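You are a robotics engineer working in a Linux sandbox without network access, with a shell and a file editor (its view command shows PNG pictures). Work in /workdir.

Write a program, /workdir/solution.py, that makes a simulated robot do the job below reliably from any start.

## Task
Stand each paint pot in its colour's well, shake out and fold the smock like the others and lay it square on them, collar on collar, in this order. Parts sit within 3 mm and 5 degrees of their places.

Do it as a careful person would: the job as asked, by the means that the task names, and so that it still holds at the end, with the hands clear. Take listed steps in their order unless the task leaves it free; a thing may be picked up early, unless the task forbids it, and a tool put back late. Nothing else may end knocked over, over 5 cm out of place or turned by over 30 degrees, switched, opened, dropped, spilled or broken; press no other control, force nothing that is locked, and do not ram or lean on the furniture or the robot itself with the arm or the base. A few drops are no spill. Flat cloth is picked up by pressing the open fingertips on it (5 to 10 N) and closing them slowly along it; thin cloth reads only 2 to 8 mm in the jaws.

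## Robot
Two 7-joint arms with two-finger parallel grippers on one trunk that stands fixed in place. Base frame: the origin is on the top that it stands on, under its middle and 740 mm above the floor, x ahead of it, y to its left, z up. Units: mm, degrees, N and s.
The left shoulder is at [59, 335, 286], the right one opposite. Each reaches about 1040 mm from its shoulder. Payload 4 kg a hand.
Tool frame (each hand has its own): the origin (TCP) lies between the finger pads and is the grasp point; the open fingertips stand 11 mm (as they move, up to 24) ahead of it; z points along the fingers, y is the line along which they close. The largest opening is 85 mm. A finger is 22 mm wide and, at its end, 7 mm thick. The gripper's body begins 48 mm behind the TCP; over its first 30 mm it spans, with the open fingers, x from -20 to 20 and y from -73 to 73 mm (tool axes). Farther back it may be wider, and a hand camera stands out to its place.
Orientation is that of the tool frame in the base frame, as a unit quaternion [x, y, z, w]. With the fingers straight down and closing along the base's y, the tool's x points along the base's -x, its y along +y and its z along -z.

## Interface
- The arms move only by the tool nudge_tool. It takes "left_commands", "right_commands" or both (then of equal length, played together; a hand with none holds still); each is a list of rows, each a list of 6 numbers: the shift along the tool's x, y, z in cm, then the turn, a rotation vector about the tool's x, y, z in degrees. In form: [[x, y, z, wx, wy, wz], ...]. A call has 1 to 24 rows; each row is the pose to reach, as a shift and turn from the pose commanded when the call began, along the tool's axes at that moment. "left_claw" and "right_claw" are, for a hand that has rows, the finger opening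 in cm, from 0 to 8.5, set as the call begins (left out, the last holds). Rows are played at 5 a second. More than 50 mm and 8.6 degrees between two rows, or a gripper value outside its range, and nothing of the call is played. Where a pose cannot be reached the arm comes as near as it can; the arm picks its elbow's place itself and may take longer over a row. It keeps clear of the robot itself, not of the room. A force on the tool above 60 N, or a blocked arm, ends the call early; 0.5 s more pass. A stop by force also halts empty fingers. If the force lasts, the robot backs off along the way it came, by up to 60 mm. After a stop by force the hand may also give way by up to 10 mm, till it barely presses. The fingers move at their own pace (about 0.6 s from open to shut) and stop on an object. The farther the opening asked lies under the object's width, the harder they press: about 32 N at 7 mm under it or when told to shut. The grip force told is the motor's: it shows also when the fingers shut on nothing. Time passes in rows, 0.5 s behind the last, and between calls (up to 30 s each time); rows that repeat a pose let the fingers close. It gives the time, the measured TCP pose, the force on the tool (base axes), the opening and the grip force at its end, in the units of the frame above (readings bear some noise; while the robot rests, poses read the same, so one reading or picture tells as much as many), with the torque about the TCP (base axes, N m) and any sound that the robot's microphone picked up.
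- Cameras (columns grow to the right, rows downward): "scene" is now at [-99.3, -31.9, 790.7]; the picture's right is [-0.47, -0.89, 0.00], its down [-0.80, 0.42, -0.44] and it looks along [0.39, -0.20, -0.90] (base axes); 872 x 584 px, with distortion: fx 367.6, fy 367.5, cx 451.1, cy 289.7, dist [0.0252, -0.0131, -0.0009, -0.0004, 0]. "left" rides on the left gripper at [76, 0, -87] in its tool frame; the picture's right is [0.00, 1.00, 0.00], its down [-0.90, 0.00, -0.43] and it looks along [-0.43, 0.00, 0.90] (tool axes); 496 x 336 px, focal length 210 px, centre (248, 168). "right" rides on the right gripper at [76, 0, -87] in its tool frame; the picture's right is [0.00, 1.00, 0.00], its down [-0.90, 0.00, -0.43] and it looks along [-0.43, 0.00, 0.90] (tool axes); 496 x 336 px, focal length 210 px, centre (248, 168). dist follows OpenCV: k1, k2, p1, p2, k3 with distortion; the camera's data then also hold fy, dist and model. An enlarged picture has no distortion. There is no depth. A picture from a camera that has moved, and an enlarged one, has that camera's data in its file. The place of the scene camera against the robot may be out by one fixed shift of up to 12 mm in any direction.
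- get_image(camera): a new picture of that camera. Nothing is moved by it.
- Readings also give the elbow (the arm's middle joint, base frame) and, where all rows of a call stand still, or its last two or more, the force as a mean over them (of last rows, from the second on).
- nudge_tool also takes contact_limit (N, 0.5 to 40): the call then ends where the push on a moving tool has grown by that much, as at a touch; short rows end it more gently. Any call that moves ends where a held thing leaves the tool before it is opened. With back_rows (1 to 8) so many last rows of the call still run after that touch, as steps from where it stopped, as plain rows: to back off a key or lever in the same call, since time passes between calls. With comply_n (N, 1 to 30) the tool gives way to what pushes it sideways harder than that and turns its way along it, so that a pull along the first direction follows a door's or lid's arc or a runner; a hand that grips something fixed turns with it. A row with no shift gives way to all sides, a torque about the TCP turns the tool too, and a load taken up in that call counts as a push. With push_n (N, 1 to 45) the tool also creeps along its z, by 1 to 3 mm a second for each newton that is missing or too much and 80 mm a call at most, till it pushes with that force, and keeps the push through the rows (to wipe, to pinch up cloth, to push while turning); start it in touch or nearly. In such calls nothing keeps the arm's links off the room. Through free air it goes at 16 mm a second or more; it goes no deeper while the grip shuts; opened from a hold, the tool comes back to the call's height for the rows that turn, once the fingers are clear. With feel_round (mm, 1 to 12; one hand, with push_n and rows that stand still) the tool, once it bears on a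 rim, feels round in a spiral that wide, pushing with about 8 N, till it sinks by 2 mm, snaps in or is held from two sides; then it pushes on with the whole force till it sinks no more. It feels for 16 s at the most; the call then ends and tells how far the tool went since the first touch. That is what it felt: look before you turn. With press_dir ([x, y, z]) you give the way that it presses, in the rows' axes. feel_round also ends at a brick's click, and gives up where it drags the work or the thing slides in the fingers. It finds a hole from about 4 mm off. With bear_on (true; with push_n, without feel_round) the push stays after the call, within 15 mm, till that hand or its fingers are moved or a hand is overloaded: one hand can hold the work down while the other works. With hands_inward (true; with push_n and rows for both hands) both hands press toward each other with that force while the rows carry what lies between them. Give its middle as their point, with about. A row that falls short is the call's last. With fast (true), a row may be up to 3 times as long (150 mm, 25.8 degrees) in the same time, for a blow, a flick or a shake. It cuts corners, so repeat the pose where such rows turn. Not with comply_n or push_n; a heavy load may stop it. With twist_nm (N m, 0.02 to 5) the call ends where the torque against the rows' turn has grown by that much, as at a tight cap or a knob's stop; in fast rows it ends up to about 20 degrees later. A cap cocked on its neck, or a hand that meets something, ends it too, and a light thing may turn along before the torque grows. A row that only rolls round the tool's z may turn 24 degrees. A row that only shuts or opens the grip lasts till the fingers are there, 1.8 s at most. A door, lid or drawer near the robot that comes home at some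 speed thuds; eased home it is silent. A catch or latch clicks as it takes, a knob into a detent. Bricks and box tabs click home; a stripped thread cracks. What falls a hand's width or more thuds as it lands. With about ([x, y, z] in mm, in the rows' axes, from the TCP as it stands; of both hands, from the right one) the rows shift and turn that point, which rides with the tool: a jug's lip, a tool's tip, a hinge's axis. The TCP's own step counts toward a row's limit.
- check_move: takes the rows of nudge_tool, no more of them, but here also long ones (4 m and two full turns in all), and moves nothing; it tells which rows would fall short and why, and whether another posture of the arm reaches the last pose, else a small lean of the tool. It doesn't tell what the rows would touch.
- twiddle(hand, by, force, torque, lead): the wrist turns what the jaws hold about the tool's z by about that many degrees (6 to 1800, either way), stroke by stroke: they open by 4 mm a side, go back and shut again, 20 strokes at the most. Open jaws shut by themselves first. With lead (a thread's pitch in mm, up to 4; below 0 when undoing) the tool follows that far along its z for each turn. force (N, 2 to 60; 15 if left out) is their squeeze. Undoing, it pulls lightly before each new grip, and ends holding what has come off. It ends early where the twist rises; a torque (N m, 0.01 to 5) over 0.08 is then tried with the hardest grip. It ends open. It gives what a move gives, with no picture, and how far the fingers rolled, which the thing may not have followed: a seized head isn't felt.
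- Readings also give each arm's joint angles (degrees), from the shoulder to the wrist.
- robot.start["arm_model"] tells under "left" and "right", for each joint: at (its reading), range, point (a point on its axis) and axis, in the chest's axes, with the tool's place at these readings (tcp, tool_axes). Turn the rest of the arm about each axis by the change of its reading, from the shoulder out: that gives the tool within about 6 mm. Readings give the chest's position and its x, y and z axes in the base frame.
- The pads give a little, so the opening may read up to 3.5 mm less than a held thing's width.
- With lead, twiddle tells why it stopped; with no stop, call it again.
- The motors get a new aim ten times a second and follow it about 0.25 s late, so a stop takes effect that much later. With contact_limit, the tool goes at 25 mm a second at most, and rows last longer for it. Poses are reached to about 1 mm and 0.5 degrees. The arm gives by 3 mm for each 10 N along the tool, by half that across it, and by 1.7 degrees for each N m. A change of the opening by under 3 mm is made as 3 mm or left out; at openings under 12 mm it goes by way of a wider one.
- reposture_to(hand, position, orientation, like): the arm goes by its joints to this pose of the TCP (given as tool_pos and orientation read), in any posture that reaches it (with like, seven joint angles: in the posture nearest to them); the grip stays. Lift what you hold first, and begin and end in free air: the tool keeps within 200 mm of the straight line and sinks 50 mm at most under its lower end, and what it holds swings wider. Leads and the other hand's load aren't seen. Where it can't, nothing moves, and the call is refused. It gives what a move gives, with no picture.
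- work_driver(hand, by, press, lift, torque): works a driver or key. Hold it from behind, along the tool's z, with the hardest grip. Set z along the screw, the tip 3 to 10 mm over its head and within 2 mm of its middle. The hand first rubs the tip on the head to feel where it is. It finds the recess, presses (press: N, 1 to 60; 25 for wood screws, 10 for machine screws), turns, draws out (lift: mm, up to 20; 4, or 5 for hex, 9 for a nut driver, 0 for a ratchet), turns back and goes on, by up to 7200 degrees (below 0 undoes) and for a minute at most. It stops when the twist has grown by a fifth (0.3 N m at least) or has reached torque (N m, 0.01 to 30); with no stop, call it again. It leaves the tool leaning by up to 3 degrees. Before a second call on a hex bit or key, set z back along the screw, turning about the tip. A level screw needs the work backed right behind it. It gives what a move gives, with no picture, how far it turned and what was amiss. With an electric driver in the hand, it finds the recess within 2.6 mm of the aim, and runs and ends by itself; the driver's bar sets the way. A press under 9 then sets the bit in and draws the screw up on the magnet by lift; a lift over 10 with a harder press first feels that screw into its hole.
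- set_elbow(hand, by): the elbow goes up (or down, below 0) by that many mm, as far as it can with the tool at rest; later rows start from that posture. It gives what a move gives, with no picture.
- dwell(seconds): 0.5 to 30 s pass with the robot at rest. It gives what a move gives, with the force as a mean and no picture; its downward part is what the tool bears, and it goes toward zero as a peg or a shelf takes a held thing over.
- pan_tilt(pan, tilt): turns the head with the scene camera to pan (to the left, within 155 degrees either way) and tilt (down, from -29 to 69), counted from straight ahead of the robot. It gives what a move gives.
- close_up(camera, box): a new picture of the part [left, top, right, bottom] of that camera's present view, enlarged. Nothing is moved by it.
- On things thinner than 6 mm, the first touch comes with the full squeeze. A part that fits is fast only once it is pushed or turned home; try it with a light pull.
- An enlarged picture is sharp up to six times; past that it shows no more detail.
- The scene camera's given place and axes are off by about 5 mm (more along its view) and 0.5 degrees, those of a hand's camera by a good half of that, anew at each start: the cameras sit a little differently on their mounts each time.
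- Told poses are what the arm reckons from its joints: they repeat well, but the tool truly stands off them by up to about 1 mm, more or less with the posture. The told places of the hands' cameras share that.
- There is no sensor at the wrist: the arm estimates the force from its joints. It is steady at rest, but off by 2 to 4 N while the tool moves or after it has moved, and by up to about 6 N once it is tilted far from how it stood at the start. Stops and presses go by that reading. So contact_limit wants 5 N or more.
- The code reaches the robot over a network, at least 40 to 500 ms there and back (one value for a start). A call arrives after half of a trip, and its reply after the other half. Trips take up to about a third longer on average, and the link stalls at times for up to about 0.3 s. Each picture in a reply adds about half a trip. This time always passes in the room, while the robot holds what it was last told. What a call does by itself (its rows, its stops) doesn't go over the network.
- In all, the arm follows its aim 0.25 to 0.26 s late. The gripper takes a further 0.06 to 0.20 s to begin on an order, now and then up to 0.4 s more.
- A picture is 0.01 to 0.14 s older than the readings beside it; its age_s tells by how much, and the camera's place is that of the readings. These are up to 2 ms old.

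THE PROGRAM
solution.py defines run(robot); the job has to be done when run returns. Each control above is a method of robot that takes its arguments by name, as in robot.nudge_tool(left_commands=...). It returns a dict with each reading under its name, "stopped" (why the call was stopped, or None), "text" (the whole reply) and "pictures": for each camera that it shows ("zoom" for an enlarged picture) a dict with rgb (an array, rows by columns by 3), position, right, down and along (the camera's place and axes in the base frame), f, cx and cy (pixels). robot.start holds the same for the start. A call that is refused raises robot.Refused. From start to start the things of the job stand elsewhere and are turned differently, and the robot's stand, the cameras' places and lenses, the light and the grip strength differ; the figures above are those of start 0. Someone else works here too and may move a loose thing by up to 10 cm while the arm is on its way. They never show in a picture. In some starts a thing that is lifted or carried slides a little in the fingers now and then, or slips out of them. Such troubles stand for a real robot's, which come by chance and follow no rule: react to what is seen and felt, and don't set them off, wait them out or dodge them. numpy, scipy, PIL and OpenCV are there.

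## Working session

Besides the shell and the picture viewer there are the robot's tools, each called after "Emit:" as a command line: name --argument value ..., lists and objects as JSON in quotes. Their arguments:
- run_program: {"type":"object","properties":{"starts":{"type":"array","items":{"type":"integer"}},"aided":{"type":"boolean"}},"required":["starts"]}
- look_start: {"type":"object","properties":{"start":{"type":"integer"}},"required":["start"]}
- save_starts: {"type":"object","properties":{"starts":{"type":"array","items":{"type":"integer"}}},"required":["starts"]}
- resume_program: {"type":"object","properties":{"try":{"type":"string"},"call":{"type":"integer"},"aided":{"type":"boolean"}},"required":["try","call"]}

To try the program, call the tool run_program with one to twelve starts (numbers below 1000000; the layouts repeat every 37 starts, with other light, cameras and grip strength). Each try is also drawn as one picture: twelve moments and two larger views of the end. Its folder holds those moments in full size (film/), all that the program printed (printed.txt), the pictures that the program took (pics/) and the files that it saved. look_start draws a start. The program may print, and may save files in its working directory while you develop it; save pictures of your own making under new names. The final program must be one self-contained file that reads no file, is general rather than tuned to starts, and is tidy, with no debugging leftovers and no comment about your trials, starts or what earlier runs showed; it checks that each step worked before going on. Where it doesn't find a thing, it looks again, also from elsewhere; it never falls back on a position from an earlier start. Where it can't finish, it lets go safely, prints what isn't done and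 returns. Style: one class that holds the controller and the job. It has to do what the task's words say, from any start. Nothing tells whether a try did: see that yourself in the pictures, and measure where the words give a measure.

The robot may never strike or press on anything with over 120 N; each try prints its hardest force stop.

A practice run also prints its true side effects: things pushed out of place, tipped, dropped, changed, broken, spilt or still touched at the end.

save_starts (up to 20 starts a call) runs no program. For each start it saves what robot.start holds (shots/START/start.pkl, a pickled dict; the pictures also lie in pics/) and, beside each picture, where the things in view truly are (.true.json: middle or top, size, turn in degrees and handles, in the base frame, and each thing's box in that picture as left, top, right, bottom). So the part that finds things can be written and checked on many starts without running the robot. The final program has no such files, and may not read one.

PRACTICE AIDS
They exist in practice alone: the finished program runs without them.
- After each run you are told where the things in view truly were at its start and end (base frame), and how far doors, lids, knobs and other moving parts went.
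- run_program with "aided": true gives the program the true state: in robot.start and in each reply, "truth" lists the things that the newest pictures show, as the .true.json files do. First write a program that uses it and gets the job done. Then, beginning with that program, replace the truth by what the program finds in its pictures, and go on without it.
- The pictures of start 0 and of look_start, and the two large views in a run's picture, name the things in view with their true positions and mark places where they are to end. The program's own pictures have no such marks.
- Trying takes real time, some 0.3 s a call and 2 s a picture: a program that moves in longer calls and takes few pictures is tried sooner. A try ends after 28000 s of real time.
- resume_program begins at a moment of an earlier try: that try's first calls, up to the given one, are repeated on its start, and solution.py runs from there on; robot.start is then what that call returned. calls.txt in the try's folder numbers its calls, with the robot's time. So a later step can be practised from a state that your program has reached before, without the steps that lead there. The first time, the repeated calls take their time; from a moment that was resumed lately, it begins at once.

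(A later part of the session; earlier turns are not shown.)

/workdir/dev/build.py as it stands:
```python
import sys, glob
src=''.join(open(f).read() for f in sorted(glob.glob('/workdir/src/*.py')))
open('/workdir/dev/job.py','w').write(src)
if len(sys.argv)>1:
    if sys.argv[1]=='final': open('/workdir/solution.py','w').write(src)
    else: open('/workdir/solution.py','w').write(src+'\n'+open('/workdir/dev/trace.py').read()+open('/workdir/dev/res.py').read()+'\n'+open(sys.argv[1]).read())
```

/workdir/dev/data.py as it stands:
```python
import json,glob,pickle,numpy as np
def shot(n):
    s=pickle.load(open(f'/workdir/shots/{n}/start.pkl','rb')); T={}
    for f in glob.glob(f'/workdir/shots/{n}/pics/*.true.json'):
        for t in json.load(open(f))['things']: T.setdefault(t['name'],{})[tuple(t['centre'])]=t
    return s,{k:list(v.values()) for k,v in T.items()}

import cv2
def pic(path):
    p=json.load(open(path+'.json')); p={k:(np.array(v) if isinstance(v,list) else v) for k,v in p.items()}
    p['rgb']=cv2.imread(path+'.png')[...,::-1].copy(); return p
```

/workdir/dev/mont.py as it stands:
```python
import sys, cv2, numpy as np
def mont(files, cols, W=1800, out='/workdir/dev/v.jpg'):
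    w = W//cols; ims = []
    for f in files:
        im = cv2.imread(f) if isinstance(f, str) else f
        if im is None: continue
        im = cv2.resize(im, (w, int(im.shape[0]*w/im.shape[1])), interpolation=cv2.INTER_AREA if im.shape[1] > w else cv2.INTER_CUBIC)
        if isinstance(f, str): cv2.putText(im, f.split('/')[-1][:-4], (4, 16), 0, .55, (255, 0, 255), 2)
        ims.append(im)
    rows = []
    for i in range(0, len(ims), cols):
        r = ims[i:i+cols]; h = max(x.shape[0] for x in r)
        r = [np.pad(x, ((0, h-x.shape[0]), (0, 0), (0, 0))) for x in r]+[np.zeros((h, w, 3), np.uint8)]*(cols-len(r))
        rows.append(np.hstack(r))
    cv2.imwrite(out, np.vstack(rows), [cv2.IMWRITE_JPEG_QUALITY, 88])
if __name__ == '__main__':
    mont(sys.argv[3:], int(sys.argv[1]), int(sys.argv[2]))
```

```bash
cd /workdir && sed -n 260,500p src/d_cloth.py; cat src/z_note.py; cat dev/ed.py; cat dev/full.py; cat dev/res.py
```

```text
        True if the whole length of that side was stretched between the hands.
        """
        left, right, depth = self.bench()
        rise = np.array([0, abs(local(self.where('right')[:2], frame)[0]) - 138])
        middle = np.clip(right + 251, left - 205, left - 183)
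        held = self.shake_out(middle, rise, 370)
        if held:
            span, yaws = held[0] - 16, held[1]
            fold = max(-355, -depth)
            self.follow([self.carry(40, 230 + rise, span, middle, yaws), self.carry(-170, 200 + rise, span, middle, yaws),
                         self.carry(fold, 95 + 1.3 * rise, span, middle, yaws)], step=35)
            landing = fold + 38 + rise
            self.follow([self.carry(fold, 48 + rise, span, middle, yaws, -5),
                         self.carry(landing - 15, 32 + rise / 3, span, middle, yaws, -28),
                         self.carry(landing, 18, span, middle, yaws, -35)], step=18)
            self.smock = self.spot(self.far + fold + 150, middle - 40)
        taut = bool(held) and held[0] > 349 and self.holds_cloth(*HANDS)
        self.put_down(self.forward)
        return taut

    # ---------------------------------------------------------------- folding

    def fold_over(self, line, pull, height):
        """Draws the pinched smock along the table and folds what is held over a line (offset, heading) on it.

        True if both hands held on.
        """
        ways = {}
        for hand in HANDS:
            here = self.where(hand)
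            way = mirrored(here[:2], *line)[0] - here[:2]
            start = here[:2] + pull
            ways[hand] = [pose(here[:2] + 0.1 * pull, 35, here[3], here[4:]), pose(start, 35, here[3])]
            ways[hand] += [pose(start + share * way, height + rise * norm(way) / 2, here[3], -lean * way / norm(way))
                           for share, rise, lean in ((0.2, 0.5, 0), (0.5, 0.7, 10), (0.8, 0.4, 28), (1, 0, 35))]
        self.move({h: way[:2] for h, way in ways.items()}, step=30)
        self.move({h: way[2:] for h, way in ways.items()}, step=22)
        held = self.holds_cloth(*HANDS)
        self.release(-heading(line[1]) if way @ heading(line[1]) < 0 else heading(line[1]))
        return held

    def lane(self):
        """Where the collar end is to lie when the smock is folded: between the holder and the table's edge."""
        ahead = self.far - 118
        shoulder = self.shoulder['left'][:2]
        return self.spot(ahead, shoulder @ self.leftward - np.sqrt(595 ** 2 - (ahead - shoulder @ self.forward) ** 2))

    def fold_far_side(self, cells, crease, width):
        """Folds in the held side of a smock whose near side is folded in, and draws it in line with the lane."""
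        middle = (mirrored(cells.mean(0), crease[0] - width / 2, crease[1])[0] + cells.mean(0)) / 2
        pull = self.forward * ((self.lane() - middle) @ self.forward)
        self.smock = middle + pull
        return self.fold_over((crease[0] - width - 11, crease[1]), pull, 18)

    def fold_sides(self):
        """Shakes the smock out and lays it anew till it is flat and face down, then folds its sides in; true if done."""
        taut, misses = False, 0
        for turn in range(18):
            found = self.find_smock()
            if not found:
                return False
            self.memo()
            cells, outline, picture = found
            frame, crease, misfit = fit_smock(outline, long_sides(cells))
            side = min((1, -1), key=lambda s: mirrored(placed([[160 * s, 0], [190 * s, 338]], frame), *crease)[1].max())
            panel = -mirrored(placed([0, 200], frame), *crease)[1]
            slant = wrap(crease[1] - frame[2] + 90)
            tucked = max(norm(cells - tip).min() for tip in placed(HALF_OUTLINE[6] * [[1, 1], [-1, 1]], frame))
            body = body_tones(picture, frame, side)
            flaws = np.array([misfit - 5, abs(panel - 89) - 11, abs(slant) - 6, tucked - 14, wrinkles(body) - 5.5])
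            self.note('fit', frame, np.array(crease), 'misfit %.1f panel %.0f slant %.0f area %.0f' % (misfit, panel, slant, len(cells) * .09), flaws, painted(body), taut)
            spread = misfit < 8 and len(cells) * 9 > 60000
            if not spread or misses > 1 or heading(frame[2]) @ self.leftward > 0:
                origin = cells.mean(0) + 300 * spread * -heading(frame[2])
                taut = False
                held = self.take_ends(self.tip_grip('right', cells, origin, 32 + 10 * misses), cells.mean(0))
                if held:
                    self.lay_open()
            else:
                held = self.pinch_at(self.side_grips(cells, frame, side), 30)
                neat = (flaws < turn * np.array([0.1, 0.6, 0.4, 1, 0.25])).all()
                if held and taut and neat and not painted(body):
                    return self.fold_far_side(cells, crease, np.clip(2 * panel, PACKAGE[0] - 5, PACKAGE[0] + 5))
                taut = self.lay_side(frame) if held else taut
            misses = 0 if held else misses + 1
        return False

    def end_grips(self, cells, frame, height, later):
        """The pinches at both corners of a folded smock's end (the frame's origin); the left hand takes the far one."""
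        flat = local(cells, frame)
        sides = np.percentile(flat[flat[:, 1] < 50, 0], [10, 90])
        points = placed([[side, flat[abs(flat[:, 0] - side) < 8, 1].min() + 8] for side in sides], frame)
        points = sorted(points, key=lambda point: -point @ self.forward)
        return {h: (lifted(point, height), frame[2], later) for h, point in zip(HANDS, points)}

    def fold_hem(self):
        """Draws the strip into the lane and folds its hem up toward the collar; true if done."""
        for _ in range(3):
            strip = self.folded_to(HALF_OUTLINE[:, 1].max(), 8)
            if not strip:
                return False
            self.memo()
            cells, frame, size = strip
            along = heading(frame[2])
            pull = self.lane() - placed([0, size[1]], frame)
            pull += self.forward * ((self.lane() - frame[:2] - pull) @ self.forward)
            crease = size[1] - PACKAGE[1] - 14
            if self.pinch_at(self.end_grips(cells, frame, 10, np.r_[pull + 2 * crease * along, 0, 0, -35 * along]), 30):
                self.smock = self.lane() + self.leftward * PACKAGE[1] / 2
                return self.fold_over((frame[:2] @ along + crease, frame[2]), pull, 26)
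        return False

    # ---------------------------------------------------------------- piling

    def push_board(self, goal, side, gap):
        """Pushes the pile's board toward a frame by a long edge, going down this far behind it.

        Both open fingers push, which steers it. Where that is out of reach, the shut fingers push it a short way.
        """
        def behind(frame, distance, z):
            way = side * heading(frame[2] + 90)
            return pose(frame[:2] - way * (PILE_BOARD[0] / 2 + 11 + distance), z, bearing(-way), lean * way)

        opening, low = 85, -9
        for lean in (8, 0, -8):
            if self.in_reach('right', behind(self.pile, gap, 20)):
                break
        else:
            opening, low, goal = 0, 8, np.r_[placed([-110 * side, 0], self.pile), self.pile[2]]
        self.travel('right', behind(self.pile, gap, 130), opening, 170)
        self.move({'right': behind(self.pile, gap, low + 30)}, step=22, contact_limit=15)
        if self.move({'right': behind(self.pile, gap, low)}, step=8, contact_limit=10):
            frames = steered(self.pile, goal, side)
            self.move({'right': [behind(frame, 0, low) for frame in frames]}, step=17)
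            self.pile = frames[-1]
        self.move({'right': [behind(self.pile, gap, self.where('right')[2] + 3), behind(self.pile, gap + 15, 170)]})

    def slide_pile(self, goal):
        """Slides the pile on its board along the table to a frame; true if it is seen there."""
        side = np.sign((goal[:2] - self.pile[:2]) @ heading(self.pile[2] + 90))
        for gap in (15, 15, 15, 6, 24):
            if side * (goal[:2] - self.pile[:2]) @ heading(goal[2] + 90) < 25:
                break
            self.push_board(goal, side, gap)
            if not self.find_pile():
                return False
        return abs(local(self.pile[:2], goal)[0]) < 35 and abs(wrap(self.pile[2] - goal[2])) < 22

    def landing(self, frame, size):
        """Where the pile is to stand for both hands to reach it, beside the folded smock."""
        aside = min(placed([0, size[1]], frame) @ self.leftward - 140, self.holder() @ self.leftward - 265)
        ahead = max(self.pile[:2] @ self.forward, self.shoulder['right'][:2] @ self.forward + 280)
        return np.r_[self.spot(min(ahead, self.far - 135), aside), bearing(-self.forward)]

    def turn_onto_pile(self, frame, size, turn):
        """Lifts the smock that is held by its fold (the frame's origin), turns it and draws it onto the pile."""
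        first = {h: self.where(h) for h in HANDS}
        span = norm(first['left'][:2] - first['right'][:2]) + 2

        def station(middle, z, angle, lean=0):
            return {h: pose(middle + side * span / 2 * heading(frame[2] + 90 + angle), z, first[h][3] + angle * (1 - 30 / turn),
                            lean * heading(frame[2] + angle)) for h, side in zip(HANDS, (1, -1))}

        outward = -heading(self.pile[2])
        top, near, end = placed([0, 140], frame), self.pile[:2] - 150 * outward, size[1] / 2 - 33
        lift = [station(placed([0, along], frame), z, 0) for along, z in ((25, 70), (70, 150), (130, 230), (140, 300))]
        swing = [station(top + share * (near - top), 305, turn * min(1, 1.5 * share)) for share in (1 / 3, 2 / 3, 1)]
        lay = [station(self.pile[:2] + along * outward, PILE_TOP + z, turn, lean) for along, z, lean in (
            (-150, size[1] - 30, 0), (-105, size[1] - 35, 0), (end - 115, 140, 0), (end - 55, 90, 12), (end - 15, 45, 25), (end, 20, 30))]
        self.follow(lift + swing, step=42)
        self.follow(lay, step=26)
        held = self.holds_cloth(*HANDS)
        self.release(outward)
        self.smock = None
        return held

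    def stack(self, leeway):
        """Lays the folded smock on the pile, which stands beside it; true if it lies square there."""
        for _ in range(3):
            package = self.folded_to(PACKAGE[1], 28)
            if not package:
                return False
            self.memo()
            cells, frame, size = package
            turn = wrap(self.pile[2] - frame[2] + 180)
            later = np.r_[self.pile[:2] + 60 * heading(self.pile[2]) - frame[:2], 0, turn - 30, 0, 0]
            if self.pinch_at(self.end_grips(cells, frame, 20, later), 45):
                return self.turn_onto_pile(frame, size, turn) and self.lies_square(leeway)
        return False

    def take_off_pile(self):
        """Takes the smock back from the pile, unless most of it is seen beside it."""
        for _ in range(3):
            found = self.find_smock()
            if found and len(found[0]) * 9 > 15000:
                return
            middle = placed([0, 40], self.pile)
            if self.take_ends({'right': (lifted(middle, PILE_TOP + 15), self.pile[2])}, middle):
                self.lay_open()
                return

    def put_smock_away(self):
        """Shakes out, folds and piles the smock, anew if it comes out untidy; gives what isn't done."""
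        if not self.find_pile():
            return ['the pile was not found, so the smock is not folded']
        home = self.pile
        for attempt in range(ATTEMPTS):
            if attempt:
                self.take_off_pile()
            package = self.fold_sides() and self.fold_hem() and self.folded_to(PACKAGE[1], 28)
            stacked = package and self.find_pile() and self.slide_pile(self.landing(*package[1:])) and self.stack(attempt)
            self.memo()
            self.slide_pile(home)
            away = norm(self.pile[:2] - home[:2])
            if stacked or away > 80:
                break
        return ['the smock does not lie neatly folded on the pile'] * (not stacked) + ['the pile is out of place'] * int(away > 50)

    # ---------------------------------------------------------------- the job

    def run(self):
        if not self.survey():
            print('Not done: the table and the wells were not found, so nothing was moved.')
            return
        for hand in HANDS:
            self.unwind(hand)
        undone = ['the smock is not folded']
        if all(self.calibrate(hand) or self.calibrate(hand) for hand in HANDS) and self.stand_pots():
            undone = self.put_smock_away()
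            self.check_wells(COLOURS)
            if len(self.seated) < len(COLOURS):
                self.stand_pots()
        undone += [f'the {colour} pot is not in its well' for colour in COLOURS if colour not in self.seated]
        for hand in HANDS:
            self.park(hand)
        print(f'Not done: {"; ".join(undone)}.' if undone else 'Done.')

    def note(self, *things):
        pass

    def keep(self, *things, **more):
        pass

    def memo(self):
        pass
def sub(path, pairs):
    s=open(path).read()
    for a,b in pairs:
        assert s.count(a)==1,(path,a,s.count(a))
        s=s.replace(a,b)
    open(path,'w').write(s)
def between(path, a, b, new):
    s=open(path).read(); i=s.index(a); k=s.index(b,i) if b else len(s)
    open(path,'w').write(s[:i]+new+s[k:])
ATTEMPTS = 2
class Late(Exception): pass
class Timed(Traced):
    def memo(s):
        if time.time() - s.t0 > 2900: raise Late()
        super().memo()
def run(robot):
    j = Timed(robot)
    try: j.run()
    except Late: print('LATE')
    log('TRUTH end', j.truth)
import glob
def resumed(robot):
    j = Traced(robot)
    best = (1e9, None)
    for f in glob.glob('/workdir/runs/*/memo_*.pkl'):
        if int(f.split('/')[3][:3]) < 29: continue
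        near = [g for g in glob.glob(f.rsplit('/', 1)[0] + '/[0-9]*.pkl') if abs(int(g.rsplit('/', 1)[1][:3]) - int(f[-7:-4])) <= 1]
        m = pickle.load(open(f, 'rb'))
        s = m.get('at') or (pickle.load(open(near[-1], 'rb'))['state'] if near else None)
        if s is None: continue
        d = sum(norm(np.subtract(s[h + '_tool_pos'], robot.start[h + '_tool_pos'])) for h in HANDS) + abs(s['t'] - robot.start['t'])
        best = min(best, (d, f))
    j.recall(best[1]); log('MEMO', best)
    return j
def watch(j, target, frm=-100, dist=330, lean=65):
    """puts the left hand where its camera sees the target from the side"""
    d = np.r_[heading(frm) * np.sin(np.radians(lean)), -np.cos(np.radians(lean))]
    tip = np.array(target, float) - d * dist + [0, 0, 0]
    j.travel('left', pose(tip, max(tip[2], 90), frm, heading(frm) * lean), 85, 200)
def snap(j, name, target=None, reach=170, cam='left'):
    p = j.call('get_image', camera=cam)['pictures'][cam]
    if target is not None:
        c = project(p, np.array(target, float)); r = reach * p['f'] / norm(np.array(target) - p['position'])
        h, w = p['rgb'].shape[:2]
        box = [max(0, c[0] - r * 1.3), max(0, c[1] - r * .9), min(w, c[0] + r * 1.3), min(h, c[1] + r * .9)]
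        if box[2] - box[0] > 20 and box[3] - box[1] > 20:
            p = j.call('close_up', camera=cam, box=[int(x) for x in box])['pictures']['zoom']
    p['rgb'] = cv2.resize(p['rgb'], (496, int(496 * p['rgb'].shape[0] / p['rgb'].shape[1])))
    j.keep(name, p, raw=True)
def tell(j, what):
    t = [t for t in j.truth or [] if 'smock' in t['name']]
    log('TRUTH', what, t)
def final(j):
    j.keep('final', j.overlook(j.pile[:2], -90), centre=j.pile[:2], z=70, reach=180); tell(j, 'final')
```

```bash
cd /workdir && ls shots | head -50 | tr '\n' ' '; ls shots/22 shots/22/pics; ls runs | tail -14; cat dev/t_wall.py; cat dev/show.py; cat dev/trace.py
```

```text
0 1 10 11 12 13 14 15 16 17 18 19 2 20 21 22 23 24 25 26 27 28 29 3 30 31 32 33 34 35 36 4 5 6 7 8 9 shots/22:
pics
start.pkl

shots/22/pics:
000_left.json
000_left.png
000_left.true.json
000_right.json
000_right.png
000_right.true.json
000_scene.json
000_scene.png
000_scene.true.json
040_start6
040_start9
041_start1
041_start11
041_start19
041_start20
041_start22
041_start24
041_start28
041_start34
041_start4
041_start6
041_start8
041_start9
from t_fit import *
import re
for d in sorted(glob.glob('/workdir/runs/04[01]_start*')):
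    memos=sorted(glob.glob(d+'/memo_*.pkl'))
    if not memos: continue
    j=Job.__new__(Job); j.__dict__.update(pickle.load(open(memos[0],'rb')))
    wall=j.holder()@j.leftward+530
    sh=j.shoulder['left'][:2]; out=[]; last=''
    for l in open(d+'/log.txt'):
        if l.startswith('['): n=l.split()[0]
        if l.startswith('NOTE'): last=l.split()[1]
        k=re.match(r'\s+L n=\d+ \[(.*?)\] .* q=\[(.*)\]',l)
        if k:
            q=[float(x) for x in k[2].split(',')]; p=np.array([float(x) for x in k[1].split()])
            e=sh+421*np.sin(np.radians(q[1]))*heading(-q[0])
            w=(p[:3]-WRIST_TO_TIP*axes(p)[:,2])[:2]
            me=j.posture('left',p)[0][:2]
            out.append((wall-e@j.leftward,wall-w@j.leftward,wall-me@j.leftward,n,last,q[:3]))
    out.sort(key=lambda o:min(o[:2]))
    print(d[14:],'wall %.0f seen %.0f shoulder %.0f'%(wall,j.left,wall-sh@j.leftward))
    if wall-sh@j.leftward<170:
        for o in out[:12]: print('    elbow %.0f wrist %.0f model elbow %.0f'%o[:3],*o[3:])
"""montage of a run's kept pictures: ortho views for hand pictures, crops for scene pictures"""
from t_fit import *
ims=[]
for pat in sys.argv[3:]:
  for f in sorted(glob.glob('/workdir/runs/'+pat+'.pkl')):
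    if 'memo' in f: continue
    j,p=load(f)
    name=f.split('runs/')[1][:-4].replace('_start','/')
    sm=[t for t in p['truth'] or [] if 'own_corners' in t]
    if p['rgb'].shape[1]==872:
        hands=np.mean([p['state'][h+'_tool_pos'] for h in HANDS],0) if 'one' not in f else np.array(p['state']['right_tool_pos'])
        c=project(p,hands-[0,0,40]).astype(int); x=np.clip(c[0]-140,0,872-280); y=np.clip(c[1]-140,0,584-280)
        im=cv2.resize(p['rgb'][y:y+280,x:x+280,::-1],(550,550),interpolation=cv2.INTER_CUBIC)
    elif p.get('raw'):
        im=np.pad(p['rgb'][...,::-1],((80,80),(0,0),(0,0))).copy()
    else:
        z=p.get('z',8)
        c=p.get('centre')
        if c is None:
            points,known,patches=j.cloth_patches(p,8,j.pile) if 'pile' not in f else (None,None,None)
            c=points[patches[0]].mean(0) if patches else j.pile[:2]
        reach=p.get('reach',280)
        im,px=view(j,p,np.array(c),reach,z,reach/275)
        for t in sm:
            for a in px(np.array(t['own_corners'])[:,:2]): cv2.circle(im,tuple(a),4,(0,255,0),1)
        for a in px(np.array(p.get('marks',np.zeros((0,2))))): cv2.circle(im,tuple(a),3,(0,0,255),-1)
        for k in range(0,2*reach,100): cv2.line(im,(int(k*275/reach),544),(int(k*275/reach),550),(255,0,0),2)
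    if sm: name+=f" z{sm[0]['top_z']:.0f}"
    cv2.putText(im,name,(4,22),0,.7,(255,0,255),2); ims.append(im)
mont(ims,int(sys.argv[1]),int(sys.argv[2]))
import time, pickle, os
np.set_printoptions(precision=1, suppress=True, linewidth=220)
def log(*a, **k):
    with open('log.txt', 'a') as f: print(*a, file=f)
class Traced(Job):
    n = 0; truth = None; quiet = False; t0 = time.time()
    def __init__(s, robot):
        if 'arm_model' not in robot.start:
            robot.start['arm_model'] = pickle.load(open('/workdir/shots/1/start.pkl', 'rb'))['arm_model']
        s.truth = robot.start.get('truth')
        super().__init__(robot)
    def call(s, control, **k):
        t = time.time()
        try: o = super().call(control, **k)
        except s.robot.Refused as e:
            log(f'[-] {control} REFUSED {e}', flush=True); raise
        s.n += 1
        if o.get('truth'): s.truth = o['truth']
        msg = f'[{s.n}] {control} {k.get("camera", "")} real={time.time()-t:.1f}/{time.time()-s.t0:.0f}'
        if 'left_tool_pos' in o:
            msg += f' t={o["t"]} {o["stopped"] or ""} ' + ' '.join(f'{a}={v}' for a, v in k.items() if 'commands' not in a and a not in ('position', 'orientation', 'like'))
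            for h in HANDS:
                if h+'_commands' in k or k.get('hand') == h:
                    msg += f'\n      {h[0].upper()} n={len(k.get(h+"_commands", []))} {s.where(h)} w={o[h+"_grip_width"]} F={o[h+"_wrist_force"]} q={[round(x) for x in o[h+"_joint angles"]]}'
            extra = [l for l in o['text'].split('\n') if l.split(':')[0] not in o and l != o['stopped']]
            if extra: msg += '\n      ' + ' | '.join(extra)
        elif control == 'check_move': msg += ' ' + o['text']
        log(msg)
        return o
    def move(s, ways, *a, **k):
        ok = super().move(ways, *a, **k)
        if not ok: log('   SHORT', {h: (w if isinstance(w, np.ndarray) else w[-1]) for h, w in ways.items()}, flush=True)
        return ok
    def note(s, *things): log('NOTE', *things)
    def keep(s, name, picture, **more):
        p = {k: v for k, v in picture.items() if k != 'tones'}
        p.update(more, truth=s.truth, table=dict(s.table_colour), state={k: v for k, v in s.state.items() if k != 'pictures'})
        pickle.dump(p, open(f'{s.n:03d}_{name}.pkl', 'wb'))
    def memo(s):
        s.grip({'right': None})
        s.at = {k: s.state[k] for k in ('t', 'left_tool_pos', 'right_tool_pos')}
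        pickle.dump({k: v for k, v in s.__dict__.items() if k not in ('robot', 'state', 'truth')}, open(f'memo_{s.n:03d}.pkl', 'wb'))
    def recall(s, path):
        s.__dict__.update(pickle.load(open(path, 'rb')))
```

```bash
cd /workdir && cat dev/t_fit.py; cat dev/t_mock.py; ls runs/041_start22 | head -80 | tr '\n' ' '; ls runs/041_start22/pics | head -20 | tr '\n' ' '; python - <<'E'
import cv2,numpy as np,glob
ims=[]
for s in (22,34,6,9):
    a=cv2.imread(f'/workdir/shots/{s}/pics/000_scene.png'); b=cv2.imread(f'/workdir/shots/{s}/pics/000_left.png')
    ims.append(np.hstack([cv2.resize(a,(502,336)),b]))
cv2.imwrite('/workdir/dev/v.jpg',np.vstack(ims))
E
```

```text
import sys,glob,pickle,time
sys.path.insert(0,'/workdir/dev')
from job import *
from mont import mont
np.set_printoptions(precision=0,suppress=True,linewidth=200)
def load(f):
    p=pickle.load(open(f,'rb'))
    run=f.rsplit('/',1)[0]
    memos=sorted(glob.glob(run+'/memo_*.pkl'))
    j=Job.__new__(Job); j.__dict__.update(pickle.load(open(memos[-1],'rb'))); j.state=p['state']
    cam='right'
    t=cv2.GaussianBlur(p['rgb'].astype(np.float32),(0,0),.7)/p['table'][cam]
    if p['rgb'].shape[:2]==(336,496) and abs(p['f']-210)<15: t[int(CLEAR_ROWS*len(t)):]=np.nan
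    p['tones']=t
    return j,p
def view(j,p,centre,reach=330,z=8,step=1.2):
    a=np.arange(reach,-reach,-step)
    pts=centre+a[:,None,None]*j.forward+a[None,:,None]*j.leftward
    uv=project(p,lifted(pts,z)).astype(np.float32)
    im=cv2.remap(p['rgb'][...,::-1],uv[...,0],uv[...,1],cv2.INTER_CUBIC)
    px=lambda q:np.stack([(reach-(q-centre)@j.leftward)/step,(reach-(q-centre)@j.forward)/step],-1).round().astype(np.int32)
    return im,px
def dense(P,n=12):
    return np.vstack([np.linspace(a,b,n) for a,b in zip(P,np.roll(P,-1,0))])
FULL=np.vstack([HALF_OUTLINE,HALF_OUTLINE[::-1]*[-1,1]])
if __name__=='__main__':
    ims=[]
    for pat in sys.argv[3:]:
      for f in sorted(glob.glob('/workdir/runs/'+pat+'.pkl')):
        j,p=load(f)
        points,known,patches=j.cloth_patches(p,8,j.pile); cloth=patches[0]
        t=time.time()
        o=outline_of(points,known,cloth)
        frame,crease,misfit=fit_smock(o,long_sides(points[cloth]))
        print(f[14:],frame,np.array(crease),round(misfit,1),round(time.time()-t,1),'area',cloth.sum()*9//100)
        im,px=view(j,p,points[cloth].mean(0))
        q=placed(dense(FULL),frame); m,past=mirrored(q,*crease); q=np.where(past[:,None]>0,m,q)
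        for a in px(o): cv2.circle(im,tuple(a),1,(255,0,0),-1)
        for a in px(q): cv2.circle(im,tuple(a),2,(0,0,255),-1)
        for t in p['truth'] or []:
            if 'own_corners' in t:
                for a in px(np.array(t['own_corners'])[:,:2]): cv2.circle(im,tuple(a),5,(0,255,0),2)
        cv2.putText(im,f.split('runs/')[1][:-4].replace('_start','/')+f' {misfit:.1f}',(4,22),0,.7,(255,0,255),2); ims.append(im)
    mont(ims,int(sys.argv[1]),int(sys.argv[2]))
"""plays the last stage on a robot that just follows, and reports gaps, rolls and leans"""
import sys,pickle,glob
sys.path.insert(0,'/workdir/dev')
from job import *
from data import shot
np.set_printoptions(precision=0,suppress=True,linewidth=220)
class Mock(Job):
    def __init__(s,n):
        st,T=shot(n)
        class R: start=st
        Job.__init__(s,R)
        pb=T['pots board'][0]; a=pb['yaw']-90; s.forward=heading(a); s.leftward=across(s.forward); PB=np.array(pb['centre'][:2])
        s.far=PB@s.forward+209; s.left=PB@s.leftward+530
        s.wells={c:PB+s.spot(u,v) for c,(u,v) in zip(COLOURS,[(-112,-58),(-52,58),(-112,58),(-112,0),(-52,-58)])}; s.seated=set(COLOURS)
        top=[t for t in T.get('folded smock',[]) if t['centre'][2]>30]
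        s.pile=np.r_[top[0]['centre'][:2],wrap(top[0]['yaw']+90)] if top else None
        s.P={h:s.rest_pose(h) for h in HANDS}; s.state={h+'_wrist_force':[0,0,7] for h in HANDS}; s.V=V
    def where(s,h): return s.P[h].copy()
    def width(s,h): return 3
    def grip(s,*a,**k): pass
    def raise_elbow(s,h): pass
    def look(s,c): return None
    def find_pile(s): s.overlook(s.pile[:2],-90); print('    pile',s.pile); return True
    def lies_square(s,l): s.overlook(s.pile[:2],-90); return True
    def folded_to(s,length,height):
        a=bearing(s.forward)
        frame=np.r_[s.lane()+211*s.leftward,a-90] if length<300 else np.r_[s.spot(s.far-118,s.holder()@s.leftward-130),a-90]
        cells=placed((grid((0,0),1,1/40).reshape(-1,2)+[0,1])*[90,length/2],frame); s.overlook(cells.mean(0))
        return cells,frame,np.array([180,length])
    def note(s,*a):
        if s.V: print('   ',*a)
    def play(s,paths,claws=None,**o):
        g=[];R={h:[] for h in paths};S={h:[] for h in paths}
        for i in range(len(next(iter(paths.values())))):
            for h in paths: s.P[h]=paths[h][i]; R[h].append(s.posture(h,s.P[h])[3]); S[h].append(s.slack(h,s.P[h]).min())
            g.append(s.gap(s.P))
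        bad=min(g)<35 or any(min(S[h])<-8 or max(map(abs,R[h]))>165 for h in paths)
        if s.V or bad: print('  !' if bad else '   ','n',len(g),'gap',round(min(g)),*[f'{h[0]} {s.P[h]} roll {min(R[h]):.0f}..{max(R[h]):.0f} slack {min(S[h]):.0f}' for h in paths])
V=len(sys.argv)>2
for st in (range(37) if sys.argv[1]=='all' else sys.argv[1].split(',')):
    j=Mock(st)
    if j.pile is None: continue
    print('start',st,'holder',j.holder(),'pile',j.pile)
    j.check_wells=None
    ok=j.fold_hem(); home=j.pile
    pack=j.folded_to(211,28); j.find_pile(); ok=[ok,j.slide_pile(j.landing(*pack[1:])), j.stack(0), j.slide_pile(home)]
    if not all(ok) or norm(j.pile[:2]-home[:2])>10: print('   FAIL',ok,j.pile-home)
193_pile.pkl 198_smock.pkl 209_tail.pkl 225_smock.pkl 246_smock.pkl 267_smock.pkl 282_smock.pkl 298_smock.pkl 300_pile.pkl 308_pile.pkl 311_smock.pkl 325_final.pkl 338_pile.pkl 365_tail.pkl 382_smock.pkl 388_smock.pkl 394_smock.pkl 405_tail.pkl 422_smock.pkl 426_smock.pkl 433_smock.pkl 444_tail.pkl 464_smock.pkl 475_tail.pkl 495_smock.pkl calls.txt film film.png log.txt memo_199.pkl memo_226.pkl memo_247.pkl memo_268.pkl memo_283.pkl memo_312.pkl memo_326.pkl memo_383.pkl memo_389.pkl memo_395.pkl memo_423.pkl memo_427.pkl memo_434.pkl memo_465.pkl pics printed.txt solution.py 000_left.json 000_left.png 000_right.json 000_right.png 000_scene.json 000_scene.png 001_scene.json 001_scene.png 007_left.json 007_left.png 008_zoom.json 008_zoom.png 011_left.json 011_left.png 012_zoom.json 012_zoom.png 014_left.json 014_left.png 015_zoom.json 015_zoom.png 
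```

View /workdir/dev/v.jpg

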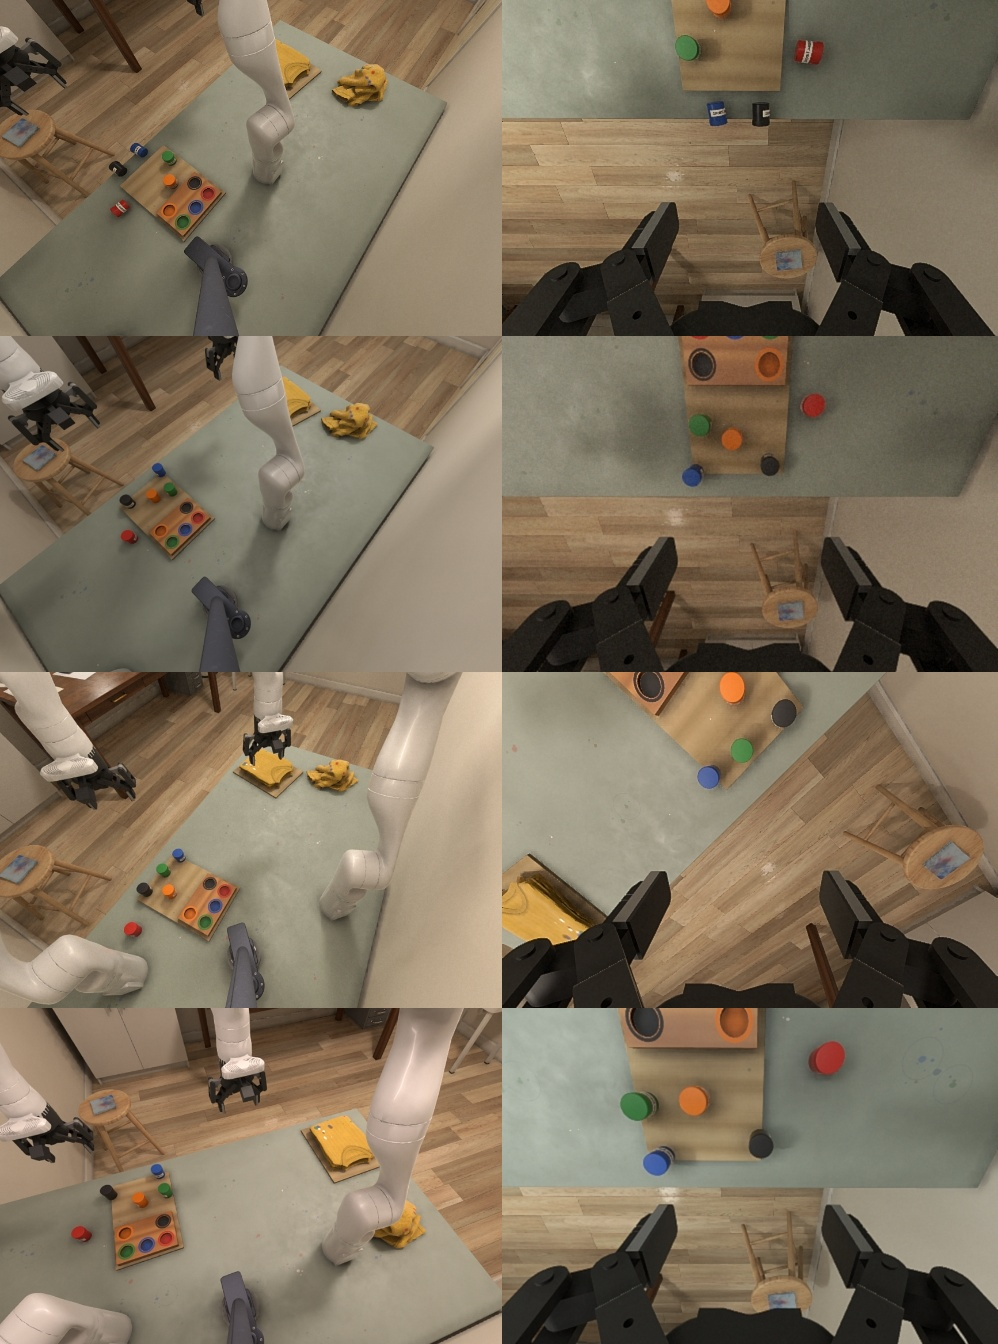

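```bash
cd /workdir/dev && python build.py >/dev/null 2>&1; cd /workdir && python dev/build.py; cd dev; python t_wall.py 2>&1 | head -120
```

```text
040_start1 wall 548 seen 532 shoulder 218
040_start19 wall 543 seen 486 shoulder 213
040_start22 wall 448 seen 426 shoulder 118
    elbow 125 wrist 171 model elbow 131 [16] calibrate [4.0, 15.0, -4.0]
    elbow 128 wrist 173 model elbow 131 [233] pinch [6.0, 14.0, -2.0]
    elbow 131 wrist 173 model elbow 132 [203] span [7.0, 15.0, 0.0]
    elbow 131 wrist 174 model elbow 132 [218] pinch [7.0, 15.0, -1.0]
    elbow 131 wrist 172 model elbow 132 [262] span [7.0, 15.0, -1.0]
    elbow 133 wrist 171 model elbow 131 [2]  [8.0, 15.0, 2.0]
    elbow 147 wrist 171 model elbow 131 [335] pinch [17.0, 14.0, 13.0]
    elbow 151 wrist 171 model elbow 131 [305] span [18.0, 15.0, 15.0]
    elbow 151 wrist 169 model elbow 131 [320] pinch [18.0, 15.0, 14.0]
    elbow 157 wrist 168 model elbow 130 [361] pinch [23.0, 14.0, 22.0]
    elbow 169 wrist 170 model elbow 131 [284] span [28.0, 15.0, 29.0]
    elbow 175 wrist 467 model elbow 177 [7] ring [52.0, 10.0, -24.0]
040_start24 wall 446 seen 406 shoulder 255
040_start34 wall 441 seen 398 shoulder 112
    elbow 100 wrist 131 model elbow 123 [263] pinch [-3.0, 41.0, -8.0]
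    elbow 105 wrist 168 model elbow 126 [238] span [-4.0, 16.0, -16.0]
    elbow 113 wrist 172 model elbow 127 [538] pinch [0.0, 15.0, -10.0]
    elbow 113 wrist 170 model elbow 127 [217] span [0.0, 16.0, -10.0]
    elbow 120 wrist 170 model elbow 127 [196] span [4.0, 15.0, -5.0]
    elbow 121 wrist 171 model elbow 127 [267] pinch [4.0, 16.0, -5.0]
    elbow 124 wrist 177 model elbow 129 [252] pinch [6.0, 15.0, -2.0]
    elbow 128 wrist 170 model elbow 127 [176] span [8.0, 15.0, 0.0]
    elbow 130 wrist 171 model elbow 127 [2]  [9.0, 15.0, 3.0]
    elbow 132 wrist 170 model elbow 127 [17] calibrate [10.0, 15.0, 4.0]
    elbow 135 wrist 171 model elbow 127 [295] pinch [13.0, 14.0, 8.0]
    elbow 141 wrist 168 model elbow 126 [331] span [16.0, 14.0, 12.0]
040_start6 wall 445 seen 197 shoulder 253
040_start9 wall 745 seen 628 shoulder 415
041_start1 wall 548 seen 532 shoulder 217
041_start11 wall 545 seen 530 shoulder 215
041_start19 wall 540 seen 486 shoulder 210
041_start20 wall 695 seen 510 shoulder 365
041_start22 wall 447 seen 426 shoulder 117
    elbow 85 wrist 248 model elbow 147 [134] route [-17.0, 15.0, -58.0]
    elbow 88 wrist 237 model elbow 157 [132] route [-13.0, 18.0, -50.0]
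    elbow 88 wrist 237 model elbow 157 [133] route [-13.0, 18.0, -51.0]
    elbow 120 wrist 240 model elbow 150 [171] route [2.0, 11.0, -35.0]
    elbow 124 wrist 172 model elbow 131 [16] calibrate [4.0, 14.0, -5.0]
    elbow 130 wrist 173 model elbow 132 [264] span [7.0, 15.0, -1.0]
    elbow 133 wrist 252 model elbow 152 [137] route [13.0, 10.0, -27.0]
    elbow 134 wrist 170 model elbow 131 [2]  [9.0, 15.0, 3.0]
    elbow 135 wrist 283 model elbow 182 [177] route [7.0, 20.0, -30.0]
    elbow 143 wrist 270 model elbow 164 [135] route [17.0, 12.0, -27.0]
    elbow 143 wrist 262 model elbow 159 [125] pot [21.0, 10.0, -20.0]
    elbow 147 wrist 170 model elbow 131 [430] pinch [16.0, 15.0, 13.0]
041_start24 wall 447 seen 406 shoulder 256
041_start28 wall 445 seen 370 shoulder 254
041_start34 wall 442 seen 398 shoulder 112
    elbow 79 wrist 225 model elbow 150 [190] route [-14.0, 20.0, -44.0]
    elbow 93 wrist 81 model elbow 96 [109] route [-6.0, 28.0, -1.0]
    elbow 85 wrist 162 model elbow 141 [420] pinch [-6.0, 42.0, -18.0]
    elbow 86 wrist 234 model elbow 167 [188] route [-9.0, 25.0, -41.0]
    elbow 86 wrist 234 model elbow 167 [189] route [-9.0, 25.0, -41.0]
    elbow 87 wrist 169 model elbow 126 [394] span [-13.0, 16.0, -28.0]
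    elbow 91 wrist 88 model elbow 96 [103] route [-5.0, 40.0, -1.0]
    elbow 94 wrist 132 model elbow 122 [119] route [-5.0, 34.0, -10.0]
    elbow 94 wrist 173 model elbow 128 [374] span [-9.0, 17.0, -24.0]
    elbow 94 wrist 110 model elbow 111 [104] route [-4.0, 45.0, -4.0]
    elbow 94 wrist 110 model elbow 111 [105] route [-4.0, 45.0, -4.0]
    elbow 97 wrist 149 model elbow 132 [117] route [-4.0, 37.0, -11.0]
041_start4 wall 494 seen 474 shoulder 164
    elbow 155 wrist 169 model elbow 165 [16] calibrate [-5.0, 15.0, -7.0]
    elbow 168 wrist 167 model elbow 165 [248] span [2.0, 14.0, 2.0]
    elbow 168 wrist 169 model elbow 165 [2]  [2.0, 15.0, 2.0]
    elbow 168 wrist 168 model elbow 165 [423] pinch [2.0, 15.0, 3.0]
    elbow 219 wrist 168 model elbow 165 [379] pinch [28.0, 16.0, 38.0]
    elbow 175 wrist 169 model elbow 165 [323] span [6.0, 14.0, 7.0]
    elbow 192 wrist 170 model elbow 165 [303] span [16.0, 14.0, 21.0]
    elbow 211 wrist 170 model elbow 166 [345] span [24.0, 16.0, 33.0]
    elbow 182 wrist 170 model elbow 166 [280] span [10.0, 14.0, 12.0]
    elbow 220 wrist 170 model elbow 166 [395] pinch [29.0, 16.0, 39.0]
    elbow 189 wrist 170 model elbow 166 [365] span [14.0, 14.0, 18.0]
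    elbow 189 wrist 464 model elbow 191 [7] ring [42.0, 5.0, -26.0]
041_start6 wall 445 seen 197 shoulder 253
041_start8 wall 444 seen 422 shoulder 114
    elbow 96 wrist 171 model elbow 128 [241] pinch [-9.0, 16.0, -23.0]
    elbow 96 wrist 169 model elbow 128 [257] pinch [-9.0, 16.0, -23.0]
    elbow 105 wrist 193 model elbow 160 [252] pinch [-2.0, 35.0, -18.0]
    elbow 110 wrist 173 model elbow 129 [285] pinch [-2.0, 16.0, -14.0]
    elbow 121 wrist 171 model elbow 128 [16] calibrate [4.0, 15.0, -5.0]
    elbow 121 wrist 174 model elbow 129 [185] span [4.0, 15.0, -5.0]
    elbow 129 wrist 171 model elbow 128 [2]  [8.0, 15.0, 1.0]
    elbow 131 wrist 167 model elbow 127 [225] span [9.0, 15.0, 3.0]
    elbow 155 wrist 173 model elbow 129 [204] span [22.0, 15.0, 20.0]
    elbow 172 wrist 463 model elbow 173 [7] ring [53.0, 10.0, -25.0]
    elbow 229 wrist 453 model elbow 238 [13] ring [50.0, 21.0, -30.0]
    elbow 233 wrist 489 model elbow 259 [4]  [37.0, 28.0, -36.0]
041_start9 wall 744 seen 628 shoulder 415
```

```bash
cd /workdir/dev && cat t_seated2.py; echo ------; cat t_seated3.py; echo ------; cat t_collar.py; echo -----; cat t_flaps.py
```

```text
from t_seated import *
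out=[]
for run in ('040','041'):
  for name,n,colour,j,p,l in cases(run):
    top=np.r_[j.wells[colour],WELL_FLOOR+POT_HEIGHT]
    lid,r=fit_circle(p,top,4,[LID_RADIUS],True)
    pts=grid(lid,15,1.5); pts=np.where((norm(pts-lid[:2])<15.1)[...,None],pts,lid[:2])
    t=cv2.blur(sample(p,lifted(pts,lid[2])),(2,2)).reshape(-1,3)
    lg=np.log(t+0.1)
    sp=np.ptp(np.percentile(lg,[2,98],axis=0),axis=0)
    out.append((sp.max(),name,n,colour,round(r,2),lid-top,sp))
out.sort(key=lambda o:-o[0])
np.set_printoptions(precision=2)
for o in out[:25]+out[-3:]: print('%.2f'%o[0],*o[1:])
print(len(out))
------
from t_seated import *
out=[]
for run in ('040','041'):
  for name,n,colour,j,p,l in cases(run):
    top=np.r_[j.wells[colour],WELL_FLOOR+POT_HEIGHT]
    lid,r=fit_circle(p,top,4,[LID_RADIUS],True)
    t=sample(p,lifted(grid(lid,15,1),lid[2])).mean(-1)[disc(15)>0]
    out.append((np.ptp(np.log(np.percentile(t,[2,98])+0.1)),name,n,colour,round(r,2),lid-top))
out.sort(key=lambda o:-o[0])
for o in out[:14]+out[-3:]: print('%.2f'%o[0],*o[1:])
------
from t_fit import *
def finals(pats):
  for pat in pats:
    for fin in sorted(glob.glob(f'/workdir/runs/{pat}/*_final.pkl')):
        d=fin.rsplit('/',1)[0]; n=int(fin.split('/')[-1].split('_')[0])
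        ms=[m for m in glob.glob(d+'/memo_*') if int(m.split('_')[-1][:-4])<n]
        fr=pickle.load(open(max(ms,key=lambda m:int(m.split('_')[-1][:-4])),'rb'))['pile']
        j,p=load(fin)
        t=[t for t in p['truth'] if 'own_corners' in t][0]
        yield fin[14:-10],j,p,fr,local(np.array(t['neck'][:2]),fr)
if __name__=='__main__':
    acc=[]
    for name,j,p,fr,neck in finals(['041_*']):
        if '20/' in name: continue
        acc.append(np.nan_to_num(sample(p,lifted(placed(grid(neck-[0,30],100,.5),fr),68))))
    im=np.clip(np.mean(acc,0)*140,0,255).astype(np.uint8)[...,::-1].transpose(1,0,2).copy()
    im=cv2.resize(im,(802,802))
    for a in np.linspace(0,np.pi,21):
        q=np.array([60*np.cos(a),-64*np.sin(a)+2])
        cv2.circle(im,(int(401+4*q[0]),int(401+4*(q[1]+30))),2,(0,0,255),-1)
    cv2.imwrite('v.jpg',im)
-----
"""true flap widths and neck place at the last lay, the strip, the package and on the pile"""
from t_fit import *
def edge(flat,y,s): 
    return (s*flat[abs(flat[:,1]-y)<12,0]).max()
for pat in sys.argv[1:]:
 for fin in sorted(glob.glob(f'/workdir/runs/{pat}/*_final.pkl')):
    d=fin.rsplit('/',1)[0]; n=int(fin.split('/')[-1].split('_')[0])
    sm=[f for f in sorted(glob.glob(d+'/*_smock.pkl')) if int(f.split('/')[-1].split('_')[0])<n]
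    out=fin[14:-10].ljust(16)
    for kind,f,z in (('lay',sm[-4],5),('strip',sm[-3],8),('pack',sm[-1],22),('pile',fin,68)):
        j,p=load(f)
        points,known,patches=j.cloth_patches(p,z,None if f==fin else p['pile'])
        cells=points[patches[0]]
        t=[t for t in p['truth'] if 'own_corners' in t][0]
        hem=np.array(t['own_corners'])[:2,:2]; neck=np.array(t['neck'][:2])
        if kind=='lay':
            a=min(np.arange(-12,12.1,.5)+bearing(-j.forward),key=lambda a:np.percentile(cells@heading(a),99)-cells.mean(0)@heading(a))
            fr=np.r_[0,0,a+90]
        elif kind=='pile':
            ms=[m for m in glob.glob(d+'/memo_*') if int(m.split('_')[-1][:-4])<n]
            fr=pickle.load(open(max(ms,key=lambda m:int(m.split('_')[-1][:-4])),'rb'))['pile']
        else: fr=boxed(cells,bearing(-j.leftward))[0]
        flat=local(cells,fr); hem=local(hem,fr); neck=local(neck,fr); hem=hem[np.argsort(-hem[:,0])]
        y0=flat[:,1].min()
        if kind=='lay': out+=' | flap %3.0f neck %3.0f'%(edge(flat,y0+25,1)-hem[0,0],edge(flat,neck[1]-70,1)-neck[0])
        if kind=='strip': out+=' | flaps n %3.0f f %3.0f w %3.0f %3.0f %3.0f neck n %3.0f f %3.0f'%(edge(flat,25,1)-hem[0,0],edge(flat,25,-1)+hem[1,0],*[edge(flat,y,1)+edge(flat,y,-1) for y in (25,215,350)],edge(flat,350,1)-neck[0],edge(flat,350,-1)+neck[0])
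        if kind=='pack': out+=' | hem %3.0f %3.0f neck %3.0f'%(hem[0,0],hem[1,0],neck[0]-(edge(flat,20,1)-edge(flat,20,-1))/2)
        if kind=='pile': out+=' | hem %4.0f %4.0f neck %3.0f %3.0f top %.0f'%(hem[0,0],hem[1,0],*neck,t['top_z'])
    print(out)
```

```bash
cd /workdir/dev && cat t_seated.py; time python t_seated2.py
```

```text
from t_fit import *
import json,re,os
np.set_printoptions(precision=1)
def cases(run):
  for d in sorted(glob.glob(f'/workdir/runs/{run}_start*')):
    memos=sorted(glob.glob(d+'/memo_*.pkl'))
    if not memos: continue
    m=pickle.load(open(memos[0],'rb')); n=0; zs=sorted(glob.glob(d+'/pics/*_zoom.png')); z=-1
    for l in open(d+'/log.txt'):
        k=re.match(r'\[(\d+)\] (\w+) (\w*)',l)
        if k:
            n=int(k[1])
            if k[2]=='get_image': cam=k[3]
            if k[2]=='close_up': z+=1
        if l.startswith('NOTE seated'):
            f=zs[z][:-4] if z<len(zs) else 'x'
            if not os.path.exists(f+'.png'): continue
            p={k:np.array(v) for k,v in json.load(open(f+'.json')).items()}; p['rgb']=cv2.imread(f+'.png')[...,::-1]
            j=Job.__new__(Job); j.__dict__.update(m)
            yield d[14:],n,l.split()[2],j,j.prepared(cam,p,False),l.strip()
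if __name__=='__main__':
  ims=[]
  for name,n,colour,j,p,l in cases('041'):
    if (name.endswith('19') or name.endswith('t34') or name.endswith('t22')) and len(ims)<36:
        im=np.ascontiguousarray(p['rgb'][...,::-1]); im=cv2.resize(im,(400,400))
        cv2.putText(im,f'{name[9:]} {n} {l[12:]}',(4,18),0,.5,(255,0,255),2); ims.append(im)
  mont(ims,8,1920)
1.89 041_start19 322 orange 0.57 [ -2.38   4.81 -12.5 ] [0.44 0.83 1.89]
1.83 041_start19 64 orange 0.46 [  1.34   1.84 -14.  ] [0.3  0.76 1.83]
1.79 041_start19 353 orange 0.47 [-0.28  3.09  0.25] [0.32 0.72 1.79]
0.62 041_start19 68 orange 0.72 [ 4.91 -4.03 -4.25] [0.22 0.26 0.62]
0.58 041_start19 325 orange 0.74 [ 4.06 -3.59 -7.  ] [0.21 0.24 0.58]
0.41 040_start6 51 orange 0.69 [ 0.84 -1.22 -1.25] [0.08 0.14 0.41]
0.41 040_start24 53 orange 0.68 [-0.94 -0.38 -2.5 ] [0.08 0.14 0.41]
0.40 041_start1 284 orange 0.66 [-0.75 -0.16  1.5 ] [0.08 0.13 0.4 ]
0.39 041_start4 449 orange 0.65 [ 0.06 -0.19 -2.  ] [0.07 0.12 0.39]
0.38 041_start1 52 orange 0.65 [ 0.5  -1.66 -1.75] [0.1  0.13 0.38]
0.38 040_start34 69 orange 0.64 [ 0.47 -1.97 -2.25] [0.05 0.11 0.38]
0.38 041_start34 475 orange 0.61 [ 2.34 -1.   -3.  ] [0.09 0.14 0.38]
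0.38 040_start22 104 red 0.75 [-3.41 -0.12 -1.  ] [0.1  0.33 0.38]
0.37 041_start20 467 orange 0.75 [ 2.69  0.03 -1.  ] [0.06 0.08 0.37]
0.37 041_start8 308 orange 0.65 [ 2.22 -1.59 -1.25] [0.06 0.11 0.37]
0.37 041_start34 68 orange 0.62 [ 2.41 -1.34 -3.25] [0.09 0.13 0.37]
0.37 041_start22 50 orange 0.67 [-0.75  1.03 -1.5 ] [0.06 0.1  0.37]
0.37 041_start4 135 orange 0.65 [ 0.34 -0.53 -2.75] [0.07 0.11 0.37]
0.36 041_start11 390 orange 0.69 [-0.16  0.38 -3.25] [0.05 0.09 0.36]
0.36 041_start8 61 orange 0.66 [ 1.78 -2.31 -2.5 ] [0.08 0.12 0.36]
0.35 041_start28 53 orange 0.62 [ 0.78 -0.69 -2.5 ] [0.07 0.14 0.35]
0.35 041_start6 52 orange 0.64 [ 1.28 -1.09 -1.5 ] [0.06 0.13 0.35]
0.35 041_start24 54 orange 0.63 [-0.16  0.72 -1.25] [0.06 0.14 0.35]
0.35 041_start11 73 orange 0.69 [-0.09  0.59 -3.  ] [0.04 0.07 0.35]
0.35 041_start24 308 orange 0.64 [ 0.84  0.28 -1.5 ] [0.06 0.14 0.35]
0.13 041_start9 287 green 0.75 [ 0.22  0.78 -2.  ] [0.13 0.06 0.11]
0.12 041_start20 470 green 0.74 [ 0.84 -0.03 -0.25] [0.12 0.08 0.11]
0.11 041_start20 71 green 0.72 [ 0.53  0.25 -0.75] [0.11 0.05 0.11]
148
real	0m5.688s
user	0m5.289s
sys	0m0.339s
```

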